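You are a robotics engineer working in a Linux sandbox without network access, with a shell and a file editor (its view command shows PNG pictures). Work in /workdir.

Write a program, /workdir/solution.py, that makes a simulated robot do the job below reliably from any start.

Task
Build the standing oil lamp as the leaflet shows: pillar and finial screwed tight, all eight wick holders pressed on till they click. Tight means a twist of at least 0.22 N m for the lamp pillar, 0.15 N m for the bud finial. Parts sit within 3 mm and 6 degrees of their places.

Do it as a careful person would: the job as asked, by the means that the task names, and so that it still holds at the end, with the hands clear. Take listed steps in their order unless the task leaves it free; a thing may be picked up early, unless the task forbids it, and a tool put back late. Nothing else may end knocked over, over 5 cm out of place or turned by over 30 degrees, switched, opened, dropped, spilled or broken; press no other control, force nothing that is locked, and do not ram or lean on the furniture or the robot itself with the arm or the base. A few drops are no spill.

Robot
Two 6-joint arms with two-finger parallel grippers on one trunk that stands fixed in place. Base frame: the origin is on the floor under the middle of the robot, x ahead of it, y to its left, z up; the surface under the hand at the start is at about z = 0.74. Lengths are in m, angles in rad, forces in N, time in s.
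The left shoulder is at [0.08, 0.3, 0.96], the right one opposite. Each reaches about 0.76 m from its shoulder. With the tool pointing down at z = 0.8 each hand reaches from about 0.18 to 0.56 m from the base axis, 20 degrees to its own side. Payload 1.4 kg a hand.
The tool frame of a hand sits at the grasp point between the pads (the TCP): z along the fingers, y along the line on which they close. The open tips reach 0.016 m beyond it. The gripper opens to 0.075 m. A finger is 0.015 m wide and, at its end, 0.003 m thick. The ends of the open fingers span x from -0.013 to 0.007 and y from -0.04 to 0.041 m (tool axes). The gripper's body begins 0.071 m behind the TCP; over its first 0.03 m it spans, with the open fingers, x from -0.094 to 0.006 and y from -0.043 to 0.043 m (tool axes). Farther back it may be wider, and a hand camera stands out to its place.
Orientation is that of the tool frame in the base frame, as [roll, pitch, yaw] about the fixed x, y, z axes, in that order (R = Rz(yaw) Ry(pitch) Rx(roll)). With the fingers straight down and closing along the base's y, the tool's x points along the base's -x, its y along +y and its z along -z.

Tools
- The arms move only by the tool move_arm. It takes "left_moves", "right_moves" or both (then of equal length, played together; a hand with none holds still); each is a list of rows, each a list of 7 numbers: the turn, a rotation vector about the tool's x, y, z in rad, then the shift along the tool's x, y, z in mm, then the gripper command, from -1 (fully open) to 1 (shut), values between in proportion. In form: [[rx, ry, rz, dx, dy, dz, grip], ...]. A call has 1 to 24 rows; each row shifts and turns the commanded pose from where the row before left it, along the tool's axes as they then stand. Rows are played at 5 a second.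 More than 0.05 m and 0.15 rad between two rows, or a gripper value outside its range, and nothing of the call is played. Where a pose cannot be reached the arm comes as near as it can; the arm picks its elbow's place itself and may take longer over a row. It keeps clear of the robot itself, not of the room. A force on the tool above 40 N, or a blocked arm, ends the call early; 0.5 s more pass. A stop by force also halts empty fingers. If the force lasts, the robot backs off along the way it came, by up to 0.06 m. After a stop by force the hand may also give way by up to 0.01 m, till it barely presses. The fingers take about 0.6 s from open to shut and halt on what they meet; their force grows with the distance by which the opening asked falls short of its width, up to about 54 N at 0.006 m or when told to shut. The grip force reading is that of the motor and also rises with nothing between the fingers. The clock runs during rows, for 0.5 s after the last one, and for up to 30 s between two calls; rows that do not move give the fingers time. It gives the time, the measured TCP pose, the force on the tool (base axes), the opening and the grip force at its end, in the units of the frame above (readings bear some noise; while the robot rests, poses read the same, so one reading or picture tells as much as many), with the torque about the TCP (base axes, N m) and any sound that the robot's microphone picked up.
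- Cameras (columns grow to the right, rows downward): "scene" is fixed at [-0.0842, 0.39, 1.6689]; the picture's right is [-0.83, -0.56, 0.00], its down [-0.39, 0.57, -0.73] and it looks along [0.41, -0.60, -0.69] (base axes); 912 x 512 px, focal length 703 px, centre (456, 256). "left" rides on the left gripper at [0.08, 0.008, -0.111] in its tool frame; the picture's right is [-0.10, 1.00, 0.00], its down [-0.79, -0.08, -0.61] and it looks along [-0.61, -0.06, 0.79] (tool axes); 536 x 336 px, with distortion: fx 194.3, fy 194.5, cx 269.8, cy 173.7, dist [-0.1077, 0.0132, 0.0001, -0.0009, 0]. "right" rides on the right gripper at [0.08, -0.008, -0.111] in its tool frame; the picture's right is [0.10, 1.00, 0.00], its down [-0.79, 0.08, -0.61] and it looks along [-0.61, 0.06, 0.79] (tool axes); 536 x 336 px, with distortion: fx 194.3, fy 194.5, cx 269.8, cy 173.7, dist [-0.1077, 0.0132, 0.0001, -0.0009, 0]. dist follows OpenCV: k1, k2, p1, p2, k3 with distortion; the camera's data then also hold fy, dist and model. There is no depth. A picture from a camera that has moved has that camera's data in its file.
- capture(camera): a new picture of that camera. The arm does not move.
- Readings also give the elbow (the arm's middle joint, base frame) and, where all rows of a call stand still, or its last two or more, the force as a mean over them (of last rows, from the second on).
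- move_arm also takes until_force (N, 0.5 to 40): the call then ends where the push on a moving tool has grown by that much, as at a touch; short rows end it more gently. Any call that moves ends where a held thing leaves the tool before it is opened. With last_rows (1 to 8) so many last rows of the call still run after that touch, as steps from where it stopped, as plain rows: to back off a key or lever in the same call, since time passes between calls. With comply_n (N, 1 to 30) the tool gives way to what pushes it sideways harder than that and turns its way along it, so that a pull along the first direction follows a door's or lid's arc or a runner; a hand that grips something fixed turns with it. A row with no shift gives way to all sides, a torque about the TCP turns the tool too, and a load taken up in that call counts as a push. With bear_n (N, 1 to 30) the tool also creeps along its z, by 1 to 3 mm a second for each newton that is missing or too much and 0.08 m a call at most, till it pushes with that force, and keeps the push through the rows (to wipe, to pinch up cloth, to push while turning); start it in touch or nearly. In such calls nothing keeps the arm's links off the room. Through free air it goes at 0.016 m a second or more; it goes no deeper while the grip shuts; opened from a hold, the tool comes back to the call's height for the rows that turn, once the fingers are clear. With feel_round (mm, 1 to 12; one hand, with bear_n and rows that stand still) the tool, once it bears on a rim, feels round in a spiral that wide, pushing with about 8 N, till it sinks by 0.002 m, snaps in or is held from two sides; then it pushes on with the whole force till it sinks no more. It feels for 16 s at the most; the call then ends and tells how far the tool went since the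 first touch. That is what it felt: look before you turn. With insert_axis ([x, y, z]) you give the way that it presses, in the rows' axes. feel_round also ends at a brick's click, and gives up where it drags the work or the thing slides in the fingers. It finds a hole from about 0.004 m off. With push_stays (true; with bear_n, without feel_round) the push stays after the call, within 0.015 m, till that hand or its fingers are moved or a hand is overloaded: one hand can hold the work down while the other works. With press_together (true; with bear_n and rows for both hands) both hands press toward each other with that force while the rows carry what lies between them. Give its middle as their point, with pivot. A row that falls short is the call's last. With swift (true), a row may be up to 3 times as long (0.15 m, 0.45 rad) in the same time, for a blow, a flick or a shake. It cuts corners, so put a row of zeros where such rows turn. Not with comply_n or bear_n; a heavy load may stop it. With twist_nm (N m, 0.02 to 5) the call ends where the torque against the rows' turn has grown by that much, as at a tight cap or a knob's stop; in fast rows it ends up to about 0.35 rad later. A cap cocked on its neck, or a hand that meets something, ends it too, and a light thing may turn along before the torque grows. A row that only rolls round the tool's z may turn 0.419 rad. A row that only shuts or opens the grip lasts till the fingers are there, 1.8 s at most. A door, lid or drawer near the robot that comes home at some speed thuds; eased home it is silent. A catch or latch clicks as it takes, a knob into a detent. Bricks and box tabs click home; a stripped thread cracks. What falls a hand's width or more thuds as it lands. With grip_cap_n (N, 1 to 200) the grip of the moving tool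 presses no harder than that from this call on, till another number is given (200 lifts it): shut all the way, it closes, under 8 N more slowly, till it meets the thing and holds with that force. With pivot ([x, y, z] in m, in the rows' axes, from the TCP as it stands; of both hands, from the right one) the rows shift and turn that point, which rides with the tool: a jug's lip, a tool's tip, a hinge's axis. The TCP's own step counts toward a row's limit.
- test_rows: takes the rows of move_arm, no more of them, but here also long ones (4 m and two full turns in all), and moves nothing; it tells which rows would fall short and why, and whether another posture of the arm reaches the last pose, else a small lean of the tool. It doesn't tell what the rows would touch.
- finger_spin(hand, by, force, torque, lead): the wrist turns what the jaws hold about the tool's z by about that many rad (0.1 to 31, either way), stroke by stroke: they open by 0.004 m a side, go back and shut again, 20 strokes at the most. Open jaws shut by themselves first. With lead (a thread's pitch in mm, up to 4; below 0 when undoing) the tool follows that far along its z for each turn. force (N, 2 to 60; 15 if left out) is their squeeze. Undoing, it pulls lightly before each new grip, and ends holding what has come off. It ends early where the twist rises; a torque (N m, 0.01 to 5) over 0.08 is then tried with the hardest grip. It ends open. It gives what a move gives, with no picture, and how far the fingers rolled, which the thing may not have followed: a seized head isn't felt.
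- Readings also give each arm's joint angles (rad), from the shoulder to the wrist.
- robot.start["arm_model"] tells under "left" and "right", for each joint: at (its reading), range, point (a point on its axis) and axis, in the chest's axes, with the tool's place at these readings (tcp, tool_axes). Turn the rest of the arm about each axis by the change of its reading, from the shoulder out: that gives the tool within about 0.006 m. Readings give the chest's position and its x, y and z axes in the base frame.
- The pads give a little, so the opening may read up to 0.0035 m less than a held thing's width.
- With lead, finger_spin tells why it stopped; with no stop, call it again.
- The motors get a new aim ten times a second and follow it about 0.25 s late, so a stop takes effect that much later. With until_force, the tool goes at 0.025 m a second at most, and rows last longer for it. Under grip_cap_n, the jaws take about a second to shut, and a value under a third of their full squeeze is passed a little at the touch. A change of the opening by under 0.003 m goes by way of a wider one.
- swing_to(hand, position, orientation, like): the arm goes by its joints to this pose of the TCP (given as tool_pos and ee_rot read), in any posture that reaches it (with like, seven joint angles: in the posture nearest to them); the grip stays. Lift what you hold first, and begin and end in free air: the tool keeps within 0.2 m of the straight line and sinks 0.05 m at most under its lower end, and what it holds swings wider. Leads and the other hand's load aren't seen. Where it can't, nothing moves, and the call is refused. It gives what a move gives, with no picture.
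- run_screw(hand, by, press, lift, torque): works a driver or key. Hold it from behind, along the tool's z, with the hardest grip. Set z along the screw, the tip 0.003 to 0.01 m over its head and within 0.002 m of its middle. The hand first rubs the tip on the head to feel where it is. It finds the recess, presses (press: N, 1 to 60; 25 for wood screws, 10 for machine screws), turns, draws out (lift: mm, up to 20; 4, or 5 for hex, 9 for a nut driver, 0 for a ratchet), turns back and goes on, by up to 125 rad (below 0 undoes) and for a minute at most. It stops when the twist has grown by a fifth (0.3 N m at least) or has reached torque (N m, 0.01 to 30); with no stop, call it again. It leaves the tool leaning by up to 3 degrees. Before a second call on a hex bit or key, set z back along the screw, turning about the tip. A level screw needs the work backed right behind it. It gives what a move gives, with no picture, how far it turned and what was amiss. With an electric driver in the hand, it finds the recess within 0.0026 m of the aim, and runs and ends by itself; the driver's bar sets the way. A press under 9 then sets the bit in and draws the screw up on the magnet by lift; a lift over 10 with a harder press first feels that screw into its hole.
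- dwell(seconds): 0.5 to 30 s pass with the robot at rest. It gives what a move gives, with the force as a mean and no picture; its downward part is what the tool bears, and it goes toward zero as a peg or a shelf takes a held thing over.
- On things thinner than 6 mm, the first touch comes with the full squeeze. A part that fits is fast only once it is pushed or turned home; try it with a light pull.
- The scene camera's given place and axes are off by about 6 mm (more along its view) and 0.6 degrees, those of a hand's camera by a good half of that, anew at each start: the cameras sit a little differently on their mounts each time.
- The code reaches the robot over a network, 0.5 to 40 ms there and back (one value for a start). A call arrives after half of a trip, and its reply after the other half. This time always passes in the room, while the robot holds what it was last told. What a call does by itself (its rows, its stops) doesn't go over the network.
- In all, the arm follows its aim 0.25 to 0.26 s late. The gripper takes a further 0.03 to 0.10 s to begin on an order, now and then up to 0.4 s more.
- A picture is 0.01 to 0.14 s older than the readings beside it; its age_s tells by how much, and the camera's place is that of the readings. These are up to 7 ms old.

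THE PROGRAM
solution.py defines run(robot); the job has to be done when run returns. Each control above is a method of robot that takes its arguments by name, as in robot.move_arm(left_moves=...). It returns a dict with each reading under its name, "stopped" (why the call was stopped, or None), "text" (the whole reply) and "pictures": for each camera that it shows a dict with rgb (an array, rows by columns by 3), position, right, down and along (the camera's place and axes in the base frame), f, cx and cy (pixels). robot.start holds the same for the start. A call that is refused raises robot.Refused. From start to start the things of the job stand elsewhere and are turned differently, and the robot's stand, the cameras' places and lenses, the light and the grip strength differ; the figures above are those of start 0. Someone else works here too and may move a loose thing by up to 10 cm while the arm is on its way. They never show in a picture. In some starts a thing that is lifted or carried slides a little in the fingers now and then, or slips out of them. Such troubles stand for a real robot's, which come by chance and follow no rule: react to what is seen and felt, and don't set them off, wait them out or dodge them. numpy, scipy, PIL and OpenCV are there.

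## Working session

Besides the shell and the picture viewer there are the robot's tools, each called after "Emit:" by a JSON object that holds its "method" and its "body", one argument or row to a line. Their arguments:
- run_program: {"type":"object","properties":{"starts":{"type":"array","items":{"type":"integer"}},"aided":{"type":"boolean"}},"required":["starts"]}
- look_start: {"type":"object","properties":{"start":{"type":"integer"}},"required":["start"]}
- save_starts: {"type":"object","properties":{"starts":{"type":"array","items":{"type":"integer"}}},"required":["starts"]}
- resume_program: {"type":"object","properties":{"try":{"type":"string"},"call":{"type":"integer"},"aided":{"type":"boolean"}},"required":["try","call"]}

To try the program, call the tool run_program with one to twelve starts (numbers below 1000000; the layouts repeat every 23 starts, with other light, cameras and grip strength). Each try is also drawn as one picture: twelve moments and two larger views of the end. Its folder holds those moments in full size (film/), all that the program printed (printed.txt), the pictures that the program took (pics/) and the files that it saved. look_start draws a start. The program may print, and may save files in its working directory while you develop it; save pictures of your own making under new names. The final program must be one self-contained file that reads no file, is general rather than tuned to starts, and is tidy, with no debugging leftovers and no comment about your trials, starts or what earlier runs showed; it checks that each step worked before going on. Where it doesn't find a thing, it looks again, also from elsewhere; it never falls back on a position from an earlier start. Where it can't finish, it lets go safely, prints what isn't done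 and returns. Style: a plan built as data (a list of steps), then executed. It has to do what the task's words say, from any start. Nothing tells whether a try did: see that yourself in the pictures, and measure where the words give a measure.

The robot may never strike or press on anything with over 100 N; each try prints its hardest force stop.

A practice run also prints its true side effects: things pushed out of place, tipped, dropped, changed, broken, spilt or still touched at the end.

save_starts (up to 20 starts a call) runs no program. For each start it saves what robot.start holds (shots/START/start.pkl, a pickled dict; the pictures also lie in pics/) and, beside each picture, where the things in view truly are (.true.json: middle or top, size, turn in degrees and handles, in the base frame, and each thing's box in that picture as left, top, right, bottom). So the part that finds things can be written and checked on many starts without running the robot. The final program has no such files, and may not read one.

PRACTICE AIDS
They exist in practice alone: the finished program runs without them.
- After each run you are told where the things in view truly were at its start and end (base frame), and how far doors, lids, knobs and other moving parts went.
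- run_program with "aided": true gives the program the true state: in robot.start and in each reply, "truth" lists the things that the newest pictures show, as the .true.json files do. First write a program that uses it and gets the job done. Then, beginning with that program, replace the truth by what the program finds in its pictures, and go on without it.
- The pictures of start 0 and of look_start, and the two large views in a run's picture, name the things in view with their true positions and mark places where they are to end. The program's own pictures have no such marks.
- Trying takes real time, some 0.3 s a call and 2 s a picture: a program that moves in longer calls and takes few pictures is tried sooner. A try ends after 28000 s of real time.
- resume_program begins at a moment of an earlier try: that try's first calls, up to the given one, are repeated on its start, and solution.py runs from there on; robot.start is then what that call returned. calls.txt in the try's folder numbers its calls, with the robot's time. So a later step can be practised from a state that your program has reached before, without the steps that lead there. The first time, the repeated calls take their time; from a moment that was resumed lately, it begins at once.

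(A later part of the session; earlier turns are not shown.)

```bash
cd /workdir; cat src/i_build.py
```

```text
from h_scene import *


# ---------------------------------------------------------------- taking parts up and putting them down

HOVER, PICK_ROOM, RELEASE_ROOM = 0.03, 0.01, 0.007


class Move:
    """The best way for a hand to take a thing to a place, given the costs of grasps there and here."""

    def __init__(self, hand, thing, grasps, here, there, place, turn_cost=0.0):
        spins = np.arange(len(Grasps.SPINS))
        total = here[:, :, None] + there[:, None] + (turn_cost + 0.0 * spins)[spins - spins[:, None]]
        kind, first, last = np.unravel_index(total.argmin(), total.shape)
        self.hand, self.thing, self.width, self.cost = hand, thing, grasps.width, total.min()
        self.grasp = turns(2, Grasps.SPINS[first]) @ grasps.kinds[kind]
        self.end = place @ turns(2, Grasps.SPINS[last]) @ grasps.leans[kind] @ turns(2, -Grasps.SPINS[first])


def cheapest(moves):
    return min((move for move in moves if np.isfinite(move.cost)), key=lambda move: move.cost, default=None)


class Handling(Scene):
    """Picking and placing on the table."""

    def pick_costs(self, hand, thing, grasps, frame=None):
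        frame = thing.frame if frame is None else frame
        space = self.space(hand, grasps.width + PICK_ROOM, [thing])
        return grasps.cost[:, None] + space.cost(grasps.tools(frame), (0, HOVER), apply(frame, thing.shape.cloud))

    def free_spots(self, thing, hands):
        """Places on the table with room round them for a thing, the handiest for some hands first."""
        spots = np.column_stack(grid(np.arange(0.24, 0.6, 0.02), np.arange(-0.6, 0.61, 0.02), [TABLE_Z]))
        room = np.min([self.bench.open_top(spots), -inset(self.bench.board, Bench.BOARD, spots) + 0.02]
                      + [length((spots - other.position)[:, :2]) - other.shape.radius for other in self.others(thing)], 0)
        room -= thing.shape.radius
        reach = np.max([abs(length((spots - hand.model.base)[:, :2]) - 0.36) for hand in hands], 0)
        cost, found = reach - 1.5 * np.minimum(room, 0.08) + 0.05 * length(spots - thing.position), []
        for k in np.argsort(cost):
            if room[k] > 0.02 and all(length(spots[k] - other) > 0.05 for other in found):
                found.append(spots[k])
        return [pose(spot) for spot in found[:10]]

    def relay(self, thing, onward=None, hands=()):
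        """A move that stands a thing on a free spot, from which it can go onward."""
        grasps, found = Grasps(thing.shape, thing.upright), []
        for hand in self.hands:
            here = self.pick_costs(hand, thing, grasps)
            space = self.space(hand, grasps.width + RELEASE_ROOM, [thing])
            for spot in self.free_spots(thing, [hand, *hands]) if np.isfinite(here.min()) else ():
                there = space.cost(grasps.tools(spot, True), (0, HOVER)) + grasps.lean_cost[:, None]
                move = Move(hand, thing, grasps, here, there, spot)
                if onward and np.isfinite(move.cost):
                    move.cost += min(then.cost for then in onward(thing, spot))
                found.append(move)
                if move.cost < here.min() + 6:
                    break
        return cheapest(found)

    def grip(self, hand, tool, width):
        """Go down to a pose from just above it, and shut the fingers on something of this width."""
        hand.settle(raised(tool, 0.8 * HOVER), 1.5 * MM)
        if hand.lower(tool, 0.01) > 3.5 * MM:
            raise Trouble("the fingers met something")
        hand.shut()
        if abs(hand.gap + MM - width) > 2.5 * MM:
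            hand.open_to(width + PICK_ROOM)
            raise Trouble("the fingers did not close on the part")

    def pick(self, move):
        hand, thing = move.hand, move.thing
        hand.open_to(move.width + PICK_ROOM)
        self.travel(hand, raised(thing.frame @ move.grasp, HOVER))
        if self.fit_loose(thing, [self.look(hand)], 2 * MM) < 0.25:
            raise Trouble(f"the {thing.shape.name} is not where it was")
        tool = thing.frame @ move.grasp
        self.grip(hand, tool, move.width)
        off = inverse(hand.tool) @ tool
        thing.in_hand = pose(off[:3, 3] * (1, 0, 1), rot(rotvec(off) * (0, 1, 0))) @ inverse(move.grasp)
        self.loose.remove(thing)
        hand.load = thing
        hand.go(raised(tool, HOVER))
        self.fit_held(hand, self.look(hand))

    def release(self, hand):
        hand.relax()
        hand.open_to(hand.gap + MM + RELEASE_ROOM)

    def put_down(self, hand, end):
        thing = hand.load
        self.travel(hand, raised(end @ inverse(thing.in_hand), HOVER))
        self.fit_held(hand, self.look(hand))
        tool = end @ inverse(thing.in_hand)
        hand.settle(raised(tool, 0.015), 2 * MM)
        if hand.lower(tool, 4 * MM, 6 * MM, 2 * MM, 2 * MM) > 6 * MM:
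            hand.go(raised(tool, HOVER))
            raise Trouble(f"the {thing.shape.name} came down on something")
        stood = hand.tool @ thing.in_hand
        self.release(hand)
        thing.frame = pose(self.bench.floor(stood[:3, 3]), rot(UP * heading(stood[:, 0])))
        self.loose.append(thing)
        hand.go(raised(tool, HOVER))

    def fetch(self, shape, onward, hands):
        """Take up a part of this shape so that it can go onward, by way of a free spot if need be."""
        inspected = None
        for _ in range(8):
            things = [thing for thing in self.loose if thing.shape is shape]
            if not things:
                raise Trouble(f"no {shape.name} is to be seen")
            things.sort(key=lambda thing: (thing is not inspected, not thing.upright, min(
                length(thing.position - hand.model.base) for hand in hands)))
            move, direct = self.next_move(things, onward, hands)
            if (move.thing, move.hand) != (inspected, self.looker):
                inspected, self.looker = move.thing, move.hand
                self.inspect(move.hand, move.thing)
                continue
            self.pick(move)
            if direct:
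                return move
            self.put_down(move.hand, move.end)
            self.looker = None
        raise Trouble(f"the {shape.name} cannot be brought within reach")

    def next_move(self, things, onward, hands):
        """The easiest move for one of some things, and whether it takes the thing all the way."""
        found = []
        for thing in things:
            direct = cheapest(onward(thing, thing.frame)) if thing.upright else None
            relay = None if direct and direct.cost < 8 else self.relay(thing, onward, hands)
            if relay:
                relay.cost += 2
            found += [(move, move is direct) for move in (direct, relay) if move]
            if any(move.cost < 12 for move, _ in found):
                break
        if not found:
            raise Trouble(f"the {things[0].shape.name} cannot be grasped")
        return min(found, key=lambda entry: entry[0].cost)


# ---------------------------------------------------------------- building the lamp

def runs(space, tools, cost):
    """For each grasp, through how many further spins it can be turned clockwise."""
    q = space.model.postures(tools)[0]
    step = (cost < 6) & np.roll(cost < 6, 1, 1) & (abs(q - np.roll(q, 1, 1)).max(-1) < 35 * DEG)
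    return np.cumprod([np.roll(step, k, 1) for k in range(15)], 0).sum(0)


def interpolate(place, places, rows):
    return np.array([np.interp(place, places, column) for column in np.transpose(rows)])


class Builder(Handling):
    """The steps of the plan."""

    # in mm, away from the camera and across its view
    SEARCH = np.array([(0, 0, 0), (0, 0, 0), (3, 0, 0), (-3, 0, 0), (0, 2.5, 0), (0, -2.5, 0), (6, 0, 0), (-6, 0, 0),
                       (4, 3, 0), (-4, -3, 0), (4, -3, 0), (-4, 3, 0), (0, 0, 0)])
    RUBS = np.array([(3.5, 0, 0), (-3.5, 0, 0), (0, 3, 0), (0, -3, 0)])
    FREE_THREAD, PITCH = 5 * MM, 1.25 * MM
    looker = None

    def onward(self, shape, place, lift, turn_cost=0.0, turning=False):
        """How parts can go to a place on the lamp: the hands that reach it, and a function that rates the moves."""
        grasps, costs = Grasps(shape), {}
        for hand in self.hands:
            space, tools = self.space(hand, grasps.width + RELEASE_ROOM), grasps.tools(place)
            cost = np.full(tools.shape[:2], np.inf)
            cost[grasps.firm] = space.cost(tools[grasps.firm], (0, lift / 2, lift))
            if turning:
                cost += 1.5 * np.maximum(6 - runs(space, tools, cost), 0)
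            if np.isfinite(cost.min()):
                costs[hand] = cost

        def moves(thing, frame):
            return [Move(hand, thing, grasps, self.pick_costs(hand, thing, grasps, frame), cost, place, turn_cost)
                    for hand, cost in costs.items()]

        return moves, costs

    def join(self, part, frame):
        part.frame, part.in_hand = frame, None
        self.lamp.append(part)
        self.unused.remove(part.shape)

    def look_at_lamp(self, hand):
        view = self.look(hand)
        if hand.load:
            self.fit_held(hand, view)
        if self.fit_lamp([view], held=[hand.load] if hand.load else []) < 0.2:
            raise Trouble("the lamp is not where it was")
        hand.offset = view.offset
        view.tool, view.camera = view.offset @ view.tool, view.offset @ view.camera
        return view

    def find_foot(self):
        self.survey()
        foot = next((thing for thing in self.loose if thing.shape is FOOT), None)
        if not foot:
            raise Trouble("the foot is not to be seen")
        self.inspect(min(self.hands, key=lambda hand: length(foot.position - hand.model.base)), foot)
        self.loose.remove(foot)
        self.join(foot, pose(self.bench.floor(foot.position)))

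    def seat(self, height, yaw):
        return pose(self.lamp[0].position + height * UP, rot(UP * yaw))

    def entries(self, hand, place, rim, depth):
        """Lower the held part over a rod or pin whose tip is rim above the part's place, again and again.

        Each time that it goes in by about depth, the tool's pose for the place is given out. place is a function,
        since the place may shift with each look at the lamp.
        """
        self.travel(hand, raised(place() @ inverse(hand.load.in_hand), rim + 0.014))
        tip = rim - 1.2 * MM
        for k, offset in enumerate(self.SEARCH):
            if k < 2 or k % 2 == 0:
                view = self.look_at_lamp(hand)
                axes = turns(2, heading(hand.load.position - view.eye))[:3, :3] * MM
            tool = shifted(place() @ inverse(hand.load.in_hand), axes @ offset)
            hand.settle(raised(tool, rim + 0.01))
            height = rim - depth + hand.lower(raised(tool, rim - depth), depth + 3 * MM, 4 * MM, 3 * MM, 2 * MM)
            tip, pressing = max(tip, height), raised(tool, height - 3.5 * MM)
            for rub in self.RUBS if height > tip - 0.8 * depth else ():
                if "snap" not in hand.sounds and hand.tool[2, 3] - tool[2, 3] > height - 2.3 * MM:
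                    hand.go(shifted(pressing, axes @ rub))
            if height > tip - 0.8 * depth and "snap" not in hand.sounds:
                height = rim - depth + hand.lower(raised(tool, rim - depth), 0.1, 4 * MM, 3 * MM, 2 * MM, guided=True)
            if height < tip - 0.55 * depth or "snap" in hand.sounds:
                yield tool
            hand.go(raised(tool, rim + 0.014))
        raise Trouble(f"the {hand.load.shape.name} does not go on")

    def mount(self, shape, height, screwed=False):
        """Slide a part down the rod, or start it on the rod's thread."""
        height += self.FREE_THREAD * screwed
        rim = max(part.position[2] + part.shape.height for part in self.lamp if part.shape in (FOOT, PILLAR)) - TABLE_Z - height
        aligned = shape is THREE_DISH
        turn_cost = np.where(np.arange(len(Grasps.SPINS)) % 2 * aligned, np.inf, 0.0)
        reference = (lambda: self.part(FIVE_DISH).yaw) if aligned else (lambda: 0.0)
        moves, costs = self.onward(shape, self.seat(height, reference()), rim + 0.014, turn_cost, screwed)
        if not costs:
            raise Trouble("no hand reaches the lamp")
        before = reference()
        move = self.fetch(shape, moves, list(costs))
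        hand, part, yaw = move.hand, move.thing, heading(move.end[:, 0]) - before

        def place():
            return self.seat(height, yaw + reference())

        tool = next(self.entries(hand, place, rim, 4 * MM if screwed else 0.01))
        if screwed:
            self.start_thread(hand, tool, place()[:3, 3])
        else:
            hand.lower(tool, 0.1, 4 * MM, 4 * MM, 6 * MM, guided=True)
        self.release(hand)
        self.join(part, place())
        self.check_seat(hand, part)

    def start_thread(self, hand, tool, axis):
        arc = np.array([turn_about(axis, -UP * angle) @ raised(tool, -3 * MM) for angle in np.arange(1, 13) * 7.5 * DEG])
        free = Space(hand.model, self.space(hand).points, hand.gap).room_at(arc) > 2 * MM
        hand.go(*arc[:np.cumprod(free).sum()])

    def check_seat(self, hand, part):
        """Back off, and see that a part sits where it belongs."""
        hand.go(*self.space(hand).way_out(hand.tool)[1:])
        view, seen = self.look_at_lamp(hand), Thing(part.shape, part.frame)
        share = fit([seen], [view], (0, 0, 0), (0, 0, 3 * MM), self.others(part))
        self.checked = share, (seen.position - part.position)[2]

    def press_holder(self, shape):
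        """Press a holder on a free pin of a dish, the furthest that a hand can serve."""
        dish = self.part(shape)
        for _ in range(4):
            taken = [part.position for part in self.on_dish(dish)]
            pins = [pin for pin in shape.pins if length(apply(dish.frame, pin) - taken).min() > 0.01]
            base = min((hand.model.base for hand in self.hands), key=lambda base: length(base - dish.position))
            pins.sort(key=lambda pin: -length(apply(dish.frame, pin) - base))
            for pin in pins:
                moves, costs = self.onward(HOLDER, pose(apply(dish.frame, pin)), 0.024)
                if costs and min(cost.min() for cost in costs.values()) < 5:
                    return self.press_on(self.fetch(HOLDER, moves, list(costs)), dish, pin)
            away = wrap(heading(base - dish.position) - heading(apply(dish.frame, pins[-1]) - dish.position))
            self.turn_dish(dish, np.sign(away) * 48 * DEG)
        raise Trouble("no hand reaches the pin")

    def press_on(self, move, dish, pin):
        hand, holder = move.hand, move.thing

        def place():
            return pose(apply(dish.frame, pin), move.end[:3, :3])

        for tool in self.entries(hand, place, 6 * MM, 4 * MM):
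            if "snap" not in hand.sounds:
                hand.lower(tool, 0.01, 0.012, 8 * MM, 2 * MM, guided=True)
            if "snap" in hand.sounds:
                break
        self.release(hand)
        self.join(holder, place())
        hand.go(raised(tool, 0.024))
        self.check_seat(hand, holder)

    def turn_dish(self, dish, angle):
        """Turn a dish on the rod by one of its holders."""
        grasps, group, found = Grasps(HOLDER), self.on_dish(dish), []
        turn = turn_about(dish.position, UP * angle)
        for hand in self.hands:
            space = self.space(hand, grasps.width + PICK_ROOM, group)
            for holder in group[1:]:
                tools = grasps.tools(holder.frame)
                cost = self.pick_costs(hand, holder, grasps) + space.cost(turn @ tools, (0, HOVER))
                cost[~grasps.firm] = np.inf
                found.append((cost.min(), hand, holder, inverse(holder.frame) @ tools.reshape(-1, 4, 4)[cost.argmin()]))
        cost, hand, holder, grasp = min(found, key=lambda entry: entry[0], default=(np.inf,) * 4)
        if not np.isfinite(cost):
            raise Trouble(f"the {dish.shape.name} cannot be turned")
        goal = dish.yaw + angle
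        hand.open_to(grasps.width + PICK_ROOM)
        self.travel(hand, raised(holder.frame @ grasp, HOVER))
        self.look_at_lamp(hand)
        self.grip(hand, holder.frame @ grasp, grasps.width)
        angle, tool = wrap(goal - dish.yaw), hand.tool
        arc = [turn_about(dish.position, UP * part) for part in np.linspace(0, angle, int(abs(angle) / 0.1) + 2)[1:]]
        hand.go(*(turn @ tool for turn in arc))
        for part in group:
            part.frame = arc[-1] @ part.frame
        self.release(hand)
        hand.go(raised(hand.tool, HOVER))
        self.look_at_lamp(hand)

    def beak_offset(self):
        """How far the upper dish must turn to have a beak over one of the lower dish."""
        upper, lower = self.part(THREE_DISH), self.part(FIVE_DISH)
        hand = min(self.hands, key=lambda hand: length(upper.position - hand.model.base))
        self.fit_lamp(self.examine(hand, (upper.position + lower.position) / 2, FIVE_DISH.radius))
        return wrap(lower.yaw - upper.yaw, 24 * DEG)

    def align_dishes(self):
        for _ in range(5):
            offset = self.beak_offset()
            if abs(offset) < 2.5 * DEG:
                return
            self.turn_dish(self.part(THREE_DISH), offset)
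        raise Trouble("the beaks are not in line")

    def stroke(self, part, grip):
        """The hand, the grasp and the angle of the best stroke for screwing a part in."""
        grasps, found = Grasps(part.shape, grip=grip), []
        tools = grasps.tools(pose(part.position))[grasps.firm]
        for hand in self.hands:
            space = self.space(hand, grasps.width + RELEASE_ROOM, [part])
            cost = space.cost(tools, (-self.FREE_THREAD, 3 * MM), part.points)
            count = runs(space, tools, cost)
            for kind, spin in np.argwhere(count > 0):
                for steps in range(1, count[kind, spin] + 1):
                    worst = cost[kind, spin - np.arange(steps + 1)].max()
                    found.append((worst + 0.3 * grasps.cost[kind] + 20 / steps, hand, tools[kind, spin], steps))
        if not found:
            raise Trouble(f"the {part.shape.name} cannot be turned")
        _, hand, tool, steps = min(found, key=lambda entry: entry[0])
        return hand, shifted(tool, -part.position), steps * Grasps.SPINS[1]

    def tighten(self, shape, height, grip, torque):
        """Screw a part in, stroke by stroke, till the twist exceeds that of an empty stroke by the torque."""
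        part = self.part(shape)
        hand, grasp, span = self.stroke(part, grip)
        angles, leads, idle = np.arange(0, span + DEG, 12 * DEG), [], []

        def tool(angle):
            return shifted(turns(2, -angle) @ grasp, part.position)

        def swing(*stops):
            hand.go(*map(tool, stops), leads=[interpolate(angle, angles, leads) for angle in stops])

        hand.open_to(grip[1] + RELEASE_ROOM)
        self.travel(hand, tool(0))
        self.look_at_lamp(hand)
        hand.settle(tool(0))
        for angle in angles:
            hand.go(tool(angle))
            hand.learn(tool(angle))
            leads.append(hand.lead.copy())
            idle.append(hand.twist)
        angle, idle = span, ndimage.median_filter(idle, 5)
        for _ in range(int(8 * 2 * np.pi / span)):
            swing(*np.linspace(angle, 0, int(angle / 0.14) + 2)[1:])
            self.look_at_lamp(hand)
            hand.settle(tool(0), MM)
            leads[:] = np.array(leads) + np.outer(np.exp(-angles / 0.5), hand.lead - leads[0])
            hand.shut()
            if abs(hand.gap + MM - grip[1]) > 3 * MM:
                hand.open_to(grip[1] + PICK_ROOM)
                raise Trouble(f"the fingers did not close on the {shape.name}")
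            angle, twists = 0.0, [0.0, 0.0]
            while angle < span - DEG and min(twists[-2:]) < torque:
                loose = part.position[2] - TABLE_Z - height > 0.6 * self.PITCH
                step = min((48 if loose else 16 if twists[-1] < 0.5 * torque else 4) * DEG, span - angle)
                part.frame = raised(part.frame, -min(self.PITCH * step / (2 * np.pi), part.position[2] - TABLE_Z - height))
                swing(*np.linspace(angle, angle + step, int(step / 0.14) + 2)[1:])
                angle += step
                twists.append(hand.twist - np.interp(angle, angles, idle))
            self.release(hand)
            if min(twists[-2:]) >= torque:
                return self.check_seat(hand, part)
        raise Trouble(f"the {shape.name} does not come tight")

    def park_hands(self):
        for hand in self.hands:
            self.park(hand)

    def let_go(self):
        """Stand on the table whatever is held, and take the hands out of the way."""
        for hand in self.hands:
            thing = hand.load
            if thing:
                hand.go(*self.space(hand).way_out(hand.tool)[1:])
                thing.frame = hand.tool @ thing.in_hand
                ends = np.array([spot @ turns(2, Grasps.SPINS) for spot in self.free_spots(thing, [hand])]).reshape(-1, 4, 4)
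                cost = self.space(hand).cost(ends @ inverse(thing.in_hand), (0, HOVER))
                self.put_down(hand, ends[cost.argmin()])
            elif hand.grip > 0:
                hand.open_to(hand.gap + PICK_ROOM)
        self.park_hands()


# ---------------------------------------------------------------- the plan

MARGIN = 1.5
PLAN = [
    ("find the foot", Builder.find_foot),
    ("slide the drip plate on", Builder.mount, DRIP_PLATE, 0.032),
    ("slide the knop on", Builder.mount, KNOP, 0.056),
    ("slide the ribbed ring on", Builder.mount, RING, 0.086),
    ("start the pillar", Builder.mount, PILLAR, 0.104, True),
    ("screw the pillar tight", Builder.tighten, PILLAR, 0.104, (0.0386, 0.0344), 0.22 * MARGIN),
    ("slide the five-beaked dish on", Builder.mount, FIVE_DISH, 0.144),
    *[(f"press holder {k} on the five-beaked dish", Builder.press_holder, FIVE_DISH) for k in range(1, 6)],
    ("slide the baluster on", Builder.mount, BALUSTER, 0.168),
    ("slide the three-beaked dish on", Builder.mount, THREE_DISH, 0.2),
    *[(f"press holder {k} on the three-beaked dish", Builder.press_holder, THREE_DISH) for k in range(1, 4)],
    ("bring the beaks in line", Builder.align_dishes),
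    ("start the finial", Builder.mount, FINIAL, 0.222, True),
    ("screw the finial tight", Builder.tighten, FINIAL, 0.222, (0.025, 0.026), 0.15 * MARGIN),
    ("take the hands away", Builder.park_hands),
]
```

```bash
cd /workdir; cat src/b_shapes.py src/e_bench.py src/f_find.py
```

```text
from a_base import *
from scipy.spatial import ConvexHull


# ---------------------------------------------------------------- the lamp's parts

class Shape:
    """A turned part, given by its profile in mm (radius, height), with beaks drawn out of its rim if it has any."""

    def __init__(self, name, profile, grip, beaks=0, beak=None, pins=(0, 0)):
        self.name, self.beaks = name, beaks
        self.grip_height, self.grip_width = np.array(grip) * MM
        self.profile = np.array(profile, float) * MM
        self.height, self.base_radius = self.profile[:, 1].max(), self.profile[1, 0]
        pieces = [np.linspace(a, b, int(length(b - a) / (3 * MM)) + 1, endpoint=False)
                  for a, b in zip(self.profile, self.profile[1:])]
        radii, heights = np.vstack(pieces + [self.profile[-1:]]).T[:, :, None]
        count = 180 if beaks else 96 if radii.max() > 30 * MM else 48
        angles = np.arange(count) * 2 * np.pi / count
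        heights = heights + 0 * angles
        if beaks:
            reach, half_width, rise, power = beak
            point = np.clip(1 - abs(wrap(angles, 2 * np.pi / beaks)) / (half_width * DEG), 0, 1) ** power
            share = np.clip((radii - radii.max()) / (9 * MM) + 1, 0, 1) * point
            radii, heights = radii + share * reach * MM, heights + share * rise * MM
        self.grid = np.stack([radii * np.cos(angles), radii * np.sin(angles), heights], -1)
        self.radius = float(length(self.grid[..., :2]).max())
        low, high = self.grid[:-1], self.grid[1:]
        self.quads = np.stack([low, np.roll(low, -1, 1), np.roll(high, -1, 1), high], 2)
        self.middles = self.quads.mean(2)
        self.normals = unit(np.cross(self.quads[:, :, 2] - self.quads[:, :, 0],
                                     self.quads[:, :, 3] - self.quads[:, :, 1]))
        self.pins = [(pins[0] * along(2 * np.pi * k / beaks) + pins[1] * UP) * MM for k in range(beaks)]
        pins = [pin + UP * height * MM + along(angle) * 1.8 * MM
                for pin in self.pins for height in (2, 6) for angle in np.arange(4) * np.pi / 2]
        self.cloud = np.vstack([thin(self.grid[:len(pieces[0]) - 1:-1].reshape(-1, 3), 3.5 * MM), *pins])
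        self.skin = thin(self.grid.reshape(-1, 3), max(self.radius / 14, 1.2 * MM))
        self.hull = np.array([along(angle) * self.radius + UP * height
                              for angle in np.arange(8) * np.pi / 4 for height in (0, self.height)])

    def rests(self):
        """The ways in which the part can rest on a level surface, upright first, with its middle over the origin."""
        if self.radius > 0.04:
            return [np.eye(4)]
        (r, z), (last_r, last_z) = self.profile[1:].T, self.profile[:-1].T
        middle = UP * np.average((z + last_z) / 2, weights=(z - last_z) * (r * r + r * last_r + last_r * last_r))
        section = np.vstack([self.profile, self.profile * (-1, 1)])
        hull, found = ConvexHull(section), []
        for ends, (out, up, offset) in zip(section[hull.simplices], hull.equations):
            spots = np.sort((ends - middle[::2]) @ (-up, out))
            if out > -1e-6 and spots[0] < 0.5 * MM and spots[1] > -0.5 * MM and spots[1] - spots[0] > 2.5 * MM:
                frame = turns(1, np.arctan2(out, -up))
                found.append(shifted(frame, -apply(frame, middle) * (1, 1, 0) - UP * offset))
        return sorted(found, key=lambda frame: -frame[2, 2])

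    def distance(self, points):
        """Roughly, from points in the part's frame to the cylinder round it."""
        return np.maximum(length(points[..., :2]) - self.radius, abs(points[..., 2] - self.height / 2) - self.height / 2)

    def outline(self, view, frame):
        """Points of the part (in its own frame) on its outline in a view, and the outward normals in the picture."""
        eye = apply(inverse(frame), view.eye)
        front = np.sum(self.normals * (eye - self.middles), -1) > 0
        k, j = np.nonzero(front[:-1] != front[1:])
        m, n = np.nonzero(front != np.roll(front, -1, 1))
        ends = np.vstack([self.quads[k, j, 2:], self.quads[m, n, 1:3]])
        hidden = np.vstack([self.middles[k + front[k, j], j], self.middles[m, (n + front[m, n]) % front.shape[1]]])
        pixels = view.project(apply(frame, ends))
        middle, run = pixels.mean(1), pixels[:, 1] - pixels[:, 0]
        normals = unit(run[:, ::-1] * (1, -1))
        normals *= np.sign(np.sum(normals * (middle - view.project(apply(frame, hidden))), 1))[:, None]
        keep = view.inside(middle, 5)
        if keep.any():
            corner = middle[keep].min(0) - 4
            mask = self.paint(view, frame, corner, middle[keep].max(0) + 4 - corner, 2, front)
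            keep &= sample(mask, (middle + normals - corner) * 2) < 0.5
        return ends.mean(1)[keep], normals[keep], np.minimum(length(run), 2.0)[keep]

    def paint(self, view, frame, corner, size, zoom=1, front=None):
        """The part's silhouette within a window of the view."""
        if front is None:
            front = np.sum(self.normals * (apply(inverse(frame), view.eye) - self.middles), -1) > 0
        mask = np.zeros(np.ceil(np.asarray(size)[::-1] * zoom).astype(int), np.float32)
        for quad in np.int32((view.project(apply(frame, self.quads[front])) - corner) * zoom * 16):
            cv2.fillConvexPoly(mask, quad, 1.0, shift=4)
        return mask


def dish_profile(rim, rim_height, height):
    """Only a dish's bright lip counts as its outline: the wall below mirrors the table."""
    return [(0, rim_height - 1.6), (rim - 1, rim_height - 1.5), (rim, rim_height - 0.8), (rim - 0.7, rim_height),
            (rim - 9, 3), (12.2, 3), (12.2, height), (0, height)]


FOOT = Shape("foot", [(0, 2), (65.3, 2), (65.3, 7.2), (61.3, 11.6), (56, 14), (42, 21.5), (21.5, 28), (21.5, 32),
                      (3.7, 32), (3.9, 113), (3, 114), (0, 114)], (70, 7.6))
DRIP_PLATE = Shape("drip plate", dish_profile(53.4, 12.1, 24), (15.5, 25.4))
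KNOP = Shape("knop", [(0, 0), (12.8, 0), (12.8, 3), (21.5, 14.7), (21.5, 19), (12.8, 27), (12.6, 30), (0, 30)],
             (14, 43))
RING = Shape("ribbed ring", [(0, 0), (14.5, 0), (17.3, 2.7), (17.3, 15), (15, 17.6), (0, 17.6)], (12.5, 34.6))
PILLAR = Shape("pillar", [(0, 0), (16, 0), (16, 5), (11.8, 9), (11.8, 33), (17.2, 37), (17.2, 40.2), (2.9, 40.2),
                          (3, 127), (2, 128), (0, 128)], (68, 6))
FIVE_DISH = Shape("five-beaked dish", dish_profile(63.4, 12.1, 24), (15.5, 25.4), 5, (13.6, 10.9, 0.85, 1.05), (45, 4))
BALUSTER = Shape("baluster", [(0, 0), (12.4, 0), (12.4, 2), (8.5, 6.4), (15.4, 14.5), (15.4, 17.6), (9.2, 28),
                              (12.4, 30), (12.4, 32), (0, 32)], (14, 31))
THREE_DISH = Shape("three-beaked dish", dish_profile(45.1, 12.4, 22), (15.5, 25.4), 3, (14.1, 15.9, 0.9, 1.35), (26, 4))
FINIAL = Shape("finial", [(0, 0), (13.4, 0), (13.4, 12.5), (7, 15.5), (12, 21), (12.9, 27), (7.1, 38.4), (1, 48),
                          (0, 48)], (25, 26))
HOLDER = Shape("wick holder", [(0, 0), (6.85, 0), (6.85, 16.7), (3.8, 20.2), (1.9, 20.5), (2.8, 24.3), (1.1, 31),
                               (0, 31)], (13, 13.7))
SHAPES = (FOOT, DRIP_PLATE, KNOP, RING, PILLAR, FIVE_DISH, BALUSTER, THREE_DISH, FINIAL, HOLDER)


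class Thing:
    """A part and where it is. While it is held, in_hand is its pose in the tool's frame."""

    def __init__(self, shape, frame):
        self.shape, self.frame, self.in_hand = shape, frame, None

    @property
    def position(self):
        return self.frame[:3, 3]

    @property
    def middle(self):
        return apply(self.frame, UP * min(self.shape.grip_height, self.shape.height / 2))

    @property
    def points(self):
        return apply(self.frame, self.shape.cloud)

    @property
    def upright(self):
        return self.frame[2, 2] > 0.9

    @property
    def yaw(self):
        return heading(self.frame[:, 0])


def edge_image(view):
    """Colour channels in which the outlines of brass stand out more than its highlights."""
    if not hasattr(view, "edges"):
        red, green, blue = np.moveaxis(np.sqrt(blur(view.rgb, 0.5) + 4), 2, 0)
        view.edges = np.dstack([red - blue, 1.5 * (green - (red + blue) / 2), 0.2 * (red + green + blue) / 3])
    return view.edges


def find_edges(view, pixels, normals, reach):
    """For outline points, how far out along their normals the edge lies (pixels), and how clear it is."""
    steps = np.arange(-reach - 1, reach + 1.01, 0.5)
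    strip = sample(edge_image(view), pixels[:, None] + steps[:, None] * normals[:, None])
    slope = length(strip[:, 2:] - strip[:, :-2])
    left, peak, right = slope[:, :-2], slope[:, 1:-1], slope[:, 2:]
    score = (peak >= left) * (peak > right) * np.minimum(peak, 0.6) * np.exp(-0.7 * (steps[2:-2] / reach) ** 2)
    rows, best = np.arange(len(pixels)), score.argmax(1)
    left, peak, right = left[rows, best], peak[rows, best], right[rows, best]
    offset = steps[2:-2][best] + 0.25 * (left - right) / np.minimum(left + right - 2 * peak, -1e-6)
    return offset, np.clip((peak - 0.06) / 0.25, 0, 1) * (score[rows, best] > 0)
from d_hand import *


# ---------------------------------------------------------------- the table, the leaflet and the board

class Plan:
    """Maps of the work area as seen from straight above."""

    CELL, ORIGIN, SHAPE = 2 * MM, np.array([0.05, -1.05]), (470, 950)

    @classmethod
    def points(cls, cells, height=0.0):
        xy = cls.ORIGIN + np.asarray(cells) * cls.CELL
        return np.concatenate([xy, np.full(xy.shape[:-1] + (1,), TABLE_Z + height)], -1)

    @classmethod
    def everywhere(cls):
        return cls.points(np.moveaxis(np.indices(cls.SHAPE), 0, -1))

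    @classmethod
    def votes(cls, views, masks, height):
        """For each kind of mask, how many views show it at each place of this height. Near views count more."""
        coarse, total = cls.points(np.moveaxis(np.mgrid[2:cls.SHAPE[0]:5, 2:cls.SHAPE[1]:5], 0, -1), height), 0
        for view, kinds in zip(views, masks):
            pixels, weight = (cv2.resize(np.float32(values), cls.SHAPE[::-1])
                              for values in (view.project(coarse), (0.3 / length(coarse - view.eye)) ** 2))
            total = total + cv2.remap(np.float32(np.dstack(kinds)), pixels, None, cv2.INTER_LINEAR) * weight[..., None]
        return np.moveaxis(total, 2, 0)

    @classmethod
    def lay(cls, score, size):
        """The pose of the rectangle of this size that covers the highest score. Its x points away from the robot."""
        side = max(cls.SHAPE)

        def best(angle):
            axes = turns(2, angle)[:2, :2]
            start = np.array(cls.SHAPE) / 2 - axes @ (side / 2, side / 2)
            turned = cv2.warpAffine(score, np.c_[axes[::-1, ::-1], start[::-1]], (side, side),
                                    flags=cv2.INTER_LINEAR | cv2.WARP_INVERSE_MAP)
            means = cv2.blur(turned, tuple(np.int32(np.array(size[::-1]) / cls.CELL) // 2 * 2 + 1))
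            return means.max(), angle, cls.points(start + axes @ np.unravel_index(means.argmax(), means.shape))

        angle = max(map(best, np.arange(-90, 90, 4) * DEG))[1]
        _, angle, middle = max(map(best, angle + np.arange(-3, 3.1, 0.5) * DEG))
        return pose(middle, rot(UP * (angle + np.pi * (along(angle) @ middle < 0))))


def rectangle(size, height=0.0):
    return np.c_[np.array([(-1, -1), (1, -1), (1, 1), (-1, 1)]) * size / 2, np.full(4, height)]


def inset(frame, size, points):
    """How far points lie within a rectangle."""
    return (np.array(size) / 2 - abs(apply(inverse(frame), points)[..., :2])).min(-1)


def sheet(origin, first, second, cell):
    a, b = grid(*(np.linspace(0, 1, int(length(side) / cell) + 2) for side in (first, second)))
    return np.array(origin) + np.outer(a, first) + np.outer(b, second)


class Bench:
    """What stays where it is: the table with the wall behind it, the leaflet on its stand, and the board."""

    BOARD, BOARD_HEIGHT = (0.086, 0.18), 0.012
    STAND, LEAFLET = (0.2, 0.42), np.array([0.08, 0.0, 0.287])

    def __init__(self, views):
        masks = [(view.table, view.warm, view.pale) for view in views]
        table, warm, pale = Plan.votes(views, masks, 0.0)
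        total = table + warm + pale + 0.1
        labels = ndimage.label(grown(table / total > 0.6, -3))[0]
        top = grown(labels == np.bincount(labels[labels > 0]).argmax(), 3)
        middle, self.size, angle = cv2.minAreaRect(np.float32(Plan.points(np.argwhere(top))[:, :2]))
        self.table = pose((*middle, TABLE_Z), rot(UP * angle * DEG))
        within = inset(self.table, self.size, Plan.everywhere()) > 0
        self.stand = Plan.lay(np.float32((pale - table) / total * within), self.STAND)
        slices = [(table, warm, pale), Plan.votes(views, masks, self.BOARD_HEIGHT)]
        solid = np.min([(warm - 3 * table) / (warm + 3 * table + pale + 0.1) for table, warm, pale in slices], 0)
        self.board = Plan.lay(blur(np.float32(solid * within), 2), self.BOARD)
        (depth, width), (short, long) = self.STAND, self.BOARD
        corner, across = np.array([-depth / 2, -width / 2 - 0.005, 0]), np.array([0, width + 0.01, 0])
        edge = corner + [(0, 0, 0), self.LEAFLET, (depth, 0, 0)]
        self.faces = [apply(self.stand, face) for face in (
            edge, edge + across, np.vstack([edge[:2], edge[1::-1] + across]))]
        back = apply(inverse(self.stand) @ self.table, rectangle(self.size))[:, 0].max()
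        self.points = np.vstack([
            apply(self.stand, sheet(corner, across, self.LEAFLET, 0.012)),
            apply(self.stand, sheet(corner, across, (back + depth / 2, 0, 0), 0.03)),
            apply(self.stand, sheet((back + 0.01, -0.8, 0), (0, 1.6, 0), (0, 0, 0.6), 0.03)),
            apply(self.board, sheet((-short / 2, -long / 2, self.BOARD_HEIGHT), (short, 0, 0), (0, long, 0), 0.005))])

    def floor(self, point):
        """The point of the table or the board under a point."""
        return np.r_[point[:2], TABLE_Z + self.BOARD_HEIGHT * (inset(self.board, self.BOARD, point) > 0)]

    def open_top(self, points):
        """How far points lie from the table's edges and from the leaflet's stand."""
        return np.minimum(inset(self.table, self.size, points), -inset(self.stand, self.STAND, points))

    def evidence(self, view):
        """For each pixel: 1 where a part is, -1 where none is, 0 where the picture does not tell.

        The first layer speaks of places lower than the board's top, which it may hide; the second of all above.
        """
        result = np.float32(view.warm | ~grown(grown(~view.table & ~view.warm & ~view.pale, -4), 8))
        beyond = ~view.region(apply(self.table, rectangle(self.size)))
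        for face in self.faces:
            beyond |= view.region(face)
        result[grown(beyond, 2)] = 0
        shades = edge_image(view)
        contrast = length(shades - np.median(shades[view.table], 0)) if view.table.any() else 0 * result
        halo = grown(view.table, 2) & (contrast < 0.45 * cv2.dilate(contrast, np.ones((5, 5))))
        result[view.table | halo] = -1
        top, bottom = (view.region(apply(self.board, rectangle(self.BOARD, z))) for z in (self.BOARD_HEIGHT, 0))
        result[grown(top | bottom, 2) & (result > 0)] = 0
        low, wood = result.copy(), grown(top & (view.warm | view.pale), -2)
        if wood.sum() > 100:
            weight, shades = np.float32(wood), np.log(blur(view.rgb, 0.6) + 6)
            for _ in range(3):
                usual = blur(shades * weight[..., None], 10) / (blur(weight, 10)[..., None] + 1e-6)
                odd = (abs(shades - usual).max(-1) > 0.16) & wood
                weight = np.float32(wood & ~odd) + 0.01 * wood
            result[wood] = np.where(grown(grown(odd, 2), -2), 1, -1)[wood]
        return np.dstack([low, result])
from e_bench import *
from scipy.linalg import block_diag
from scipy.optimize import linear_sum_assignment


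# ---------------------------------------------------------------- finding the parts

class Finder:
    """Explains what several views show of brass by the silhouettes of parts."""

    def __init__(self, bench, views):
        self.bench, self.views = bench, views
        self.evidence = [bench.evidence(view) for view in views]

    def explain(self, thing):
        """Take a known thing out of the evidence."""
        for view, evidence in zip(self.views, self.evidence):
            if view.inside(view.project(thing.points)).any():
                covered = thing.shape.paint(view, thing.frame, np.zeros(2), view.table.shape[::-1])
                evidence[grown(covered, 2)[..., None] & (evidence > 0)] = 0

    def spots(self):
        """Middles and radii of the lumps that no view sees through, the widest first."""
        places, found = Plan.everywhere(), []
        on_board = inset(self.bench.board, Bench.BOARD, places)
        for layer, (floor, where) in enumerate([(0.0, on_board < 0), (Bench.BOARD_HEIGHT, on_board > -0.004)]):
            masks = [(evidence[..., layer] > 0, evidence[..., layer] < 0) for evidence in self.evidence]
            full, empty = Plan.votes(self.views, masks, floor + 0.009)
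            solid = (full > 2.5 * empty + 0.5) & where & (self.bench.open_top(places) > -0.02)
            depth = blur(np.float32(ndimage.distance_transform_edt(solid)), 1) * Plan.CELL
            for cell in np.argwhere((depth == ndimage.maximum_filter(depth, 7)) & (depth > 3.2 * MM)):
                found.append((depth[tuple(cell)], Plan.points(cell, floor)))
        return sorted(found, key=lambda spot: -spot[0])

    def best_views(self, point, count=8):
        told = [np.mean(abs(sample(evidence, view.project(point + grid_of(0.012, 0.006))))) / length(view.eye - point)
                for view, evidence in zip(self.views, self.evidence)]
        return [k for k in np.argsort(told)[::-1][:count] if told[k] > 0]

    def score(self, shape, frame, chosen, shifts=np.zeros((1, 3))):
        """For shifts of a part: the area that it explains less what it wrongly covers, and that as a share."""
        points = apply(frame, shape.skin)
        middle, cell = points.mean(0), max(shape.radius / 6, 2.5 * MM)
        gain, told, total = np.zeros(len(shifts)), np.zeros(len(shifts)), 1e-9
        for k in chosen:
            view = self.views[k]
            distance = length(middle - view.eye)
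            across = (points - view.eye) @ np.linalg.svd((middle - view.eye)[None])[2][1:].T
            across *= (distance / length(points - view.eye))[:, None]
            kept = np.unique(np.floor(across / cell) @ (1, 4096), return_index=True)[1]
            moves = view.project(middle + shifts) - view.project(middle)
            values = sample(self.evidence[k], view.project(points[kept]) + moves[:, None])
            values = np.where(points[kept, 2] < TABLE_Z + Bench.BOARD_HEIGHT, values[..., 0], values[..., 1])
            gain += np.sum(values, 1) * cell ** 2 / distance
            told += np.sum(abs(values), 1) * cell ** 2 / distance
            total += len(kept) * cell ** 2 / distance
        return gain, gain / np.maximum(told, 0.4 * total)

    def match(self, shape, frames, chosen, reach):
        """The best of some poses, each shifted over the table: its gain, its share and the pose."""
        def best(frame, reach, step):
            shifts = grid_of(reach, step)
            gain, share = self.score(shape, frame, chosen, shifts)
            return gain.max(), share[gain.argmax()], shifted(frame, shifts[gain.argmax()])

        frame = max((best(frame, reach, reach / 3) for frame in frames), key=lambda found: found[0])[2]
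        return best(frame, reach / 3, reach / 12)

    def guesses(self, radius, point):
        """Every part, in every rest, that may make a lump of this radius here. The best comes first."""
        chosen, found = self.best_views(point + 0.01 * UP), []
        for shape in SHAPES if chosen else ():
            if not 0.45 * shape.radius - 2 * MM < radius < shape.radius + 0.012:
                continue
            for rest in shape.rests():
                period = 360 // shape.beaks if shape.beaks else 1 if abs(rest[2, 2]) > 0.99 else 360
                frames = shifted(turns(2, np.arange(0, period, min(period / 10, 20)) * DEG)[:period] @ rest, point)
                gain, share, frame = self.match(shape, frames, chosen, 0.009)
                found.append((gain * max(share, 0) * (1 if rest[2, 2] > 0.99 else 0.75), share, frame, shape))
        return sorted(found, key=lambda guess: -guess[0])

    def shows(self, thing):
        """From 1, where the views show the thing in its place, to -1, where they show that place empty."""
        return self.score(thing.shape, thing.frame, self.best_views(thing.middle))[1][0]

    def find(self, wanted):
        """Things of the wanted shapes as far as they are seen, and whatever else stands about."""
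        lumps = []
        for _ in range(2):
            for radius, point in self.spots():
                guesses = [guess for guess in self.guesses(radius, point) if guess[1] > 0.1]
                if guesses and guesses[0][1] > 0.4:
                    lumps.append(guesses)
                    self.explain(Thing(guesses[0][3], guesses[0][2]))
        choice = [[next((guess for guess in lump if guess[3] is shape), None) for shape in wanted] for lump in lumps]
        worth = np.array([[guess[0] / lump[0][0] * lump[0][1] if guess else 0 for guess in row]
                          for lump, row in zip(lumps, choice)]).reshape(len(lumps), len(wanted))
        taken = {i: choice[i][j] for i, j in zip(*linear_sum_assignment(-worth)) if worth[i, j] > 0.25}
        return ([Thing(guess[3], guess[2]) for guess in taken.values()],
                [Thing(lump[0][3], lump[0][2]) for i, lump in enumerate(lumps) if i not in taken])


def grid_of(reach, step):
    """Level shifts in a square."""
    steps = np.arange(-reach, reach + step / 2, step)
    return np.column_stack(grid(steps, steps, [0.0]))


def hand_pixels(view):
    """Where the hand shows in its own camera's picture."""
    if not hasattr(view, "hand"):
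        fingers = [(block + (0, view.gap / 2, 0)) * (1, side, 1) for block in FINGER.blocks for side in (1, -1)]
        region = np.zeros(view.table.shape, np.uint8)
        for block in fingers + PALM.blocks[:1]:
            cv2.fillConvexPoly(region, cv2.convexHull(np.int32(view.project(apply(view.tool, block)))), 1)
        view.hand = np.float32(grown(region, 4) & ~view.table & ~view.warm & ~view.pale)
    return view.hand


def depth_image(view, things):
    """How far off the nearest of some things is at each pixel."""
    points = np.vstack([thing.points for thing in things] + [np.zeros((0, 3))])
    pixels, depth = view.project(points), np.full(view.table.shape, 9, np.float32)
    seen = view.inside(pixels, 0)
    np.minimum.at(depth, tuple(np.int32(pixels[seen] + 0.5).T[::-1]), length(points[seen] - view.eye))
    return cv2.erode(depth, np.ones((7, 7)))


def fit(things, views, turn, shift, others=(), starts=(np.eye(4),), reach=4):
    """Move things as one till their outlines lie on the edges in the views. Returns the share of outline found.

    turn and shift tell how far off they may be: for the base's axes, or as a matrix with a column for each way.
    The search begins from each of the motions in starts, and prefers the first. Other things may hide the things.
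    A bright or dark background makes outlines seem a little narrower or wider; that is fitted as well.
    """
    doubt, pivot = block_diag(*(np.diag(ways) if np.ndim(ways) == 1 else ways for ways in (turn, shift)), 0.5), things[0].middle
    prior = np.linalg.inv(doubt @ doubt.T + 1e-12 * np.eye(7))
    depths = [[depth_image(view, [other for other in (*things, *others) if other is not thing]) for thing in things]
              for view in views]

    def outlines(view, hiding, motion):
        """Points of the things as they stand now that will lie on the outline after a motion."""
        found = []
        for thing, depth in zip(things, hiding):
            local, normals, spans = thing.shape.outline(view, motion @ thing.frame)
            points = apply(motion @ thing.frame, local)
            pixels = view.project(points)
            seen = (sample(hand_pixels(view), pixels - 2 * normals) < 0.5) & (
                sample(depth, pixels) > length(points - view.eye) - 0.007)
            found.append((apply(thing.frame, local[seen]), normals[seen], spans[seen]))
        return view, *map(np.concatenate, zip(*found))

    def settle(motion, total, reaches):
        sights = [outlines(view, hiding, motion) for view, hiding in zip(views, depths)]
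        for reach in reaches:
            normal, pull, hits, count = prior.copy(), -prior @ total, 0.0, 20.0
            for view, points, normals, spans in sights:
                points = apply(motion, points)
                pixels = view.project(points)
                offset, clear = find_edges(view, pixels + total[6] * normals, normals, reach)
                gain = np.sum((view.project(points + 1e-4 * np.eye(3)[:, None]) - pixels) * normals, 2).T / 1e-4
                rows = np.c_[np.cross(points - apply(motion, pivot), gain), gain, np.ones(len(gain))]
                weight = spans * clear / (1 + (offset / (0.35 * reach)) ** 2) ** 2
                normal += (rows.T * weight) @ rows
                pull += (rows.T * weight) @ offset
                hits, count = hits + np.sum(spans * clear / (1 + offset ** 4)), count + spans.sum()
            change = np.linalg.solve(normal, pull)
            motion, total = shifted(turn_about(apply(motion, pivot), change[:3]) @ motion, change[3:6]), total + change
            total[6] = np.clip(total[6], -0.7, 0.7)
        return motion, total, hits / count

    tries = [settle(start, np.zeros(7), (reach, reach, 3, 3, 2, 2)) for start in starts]
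    best = np.argmax([state[2] + 0.04 * (state is tries[0]) for state in tries])
    motion, _, share = settle(*tries[best][:2], (2, 2, 2))
    for thing in things:
        thing.frame = motion @ thing.frame
    return share


def spins(thing, degrees):
    return [turn_about(thing.position, UP * angle * DEG) for angle in degrees]
```

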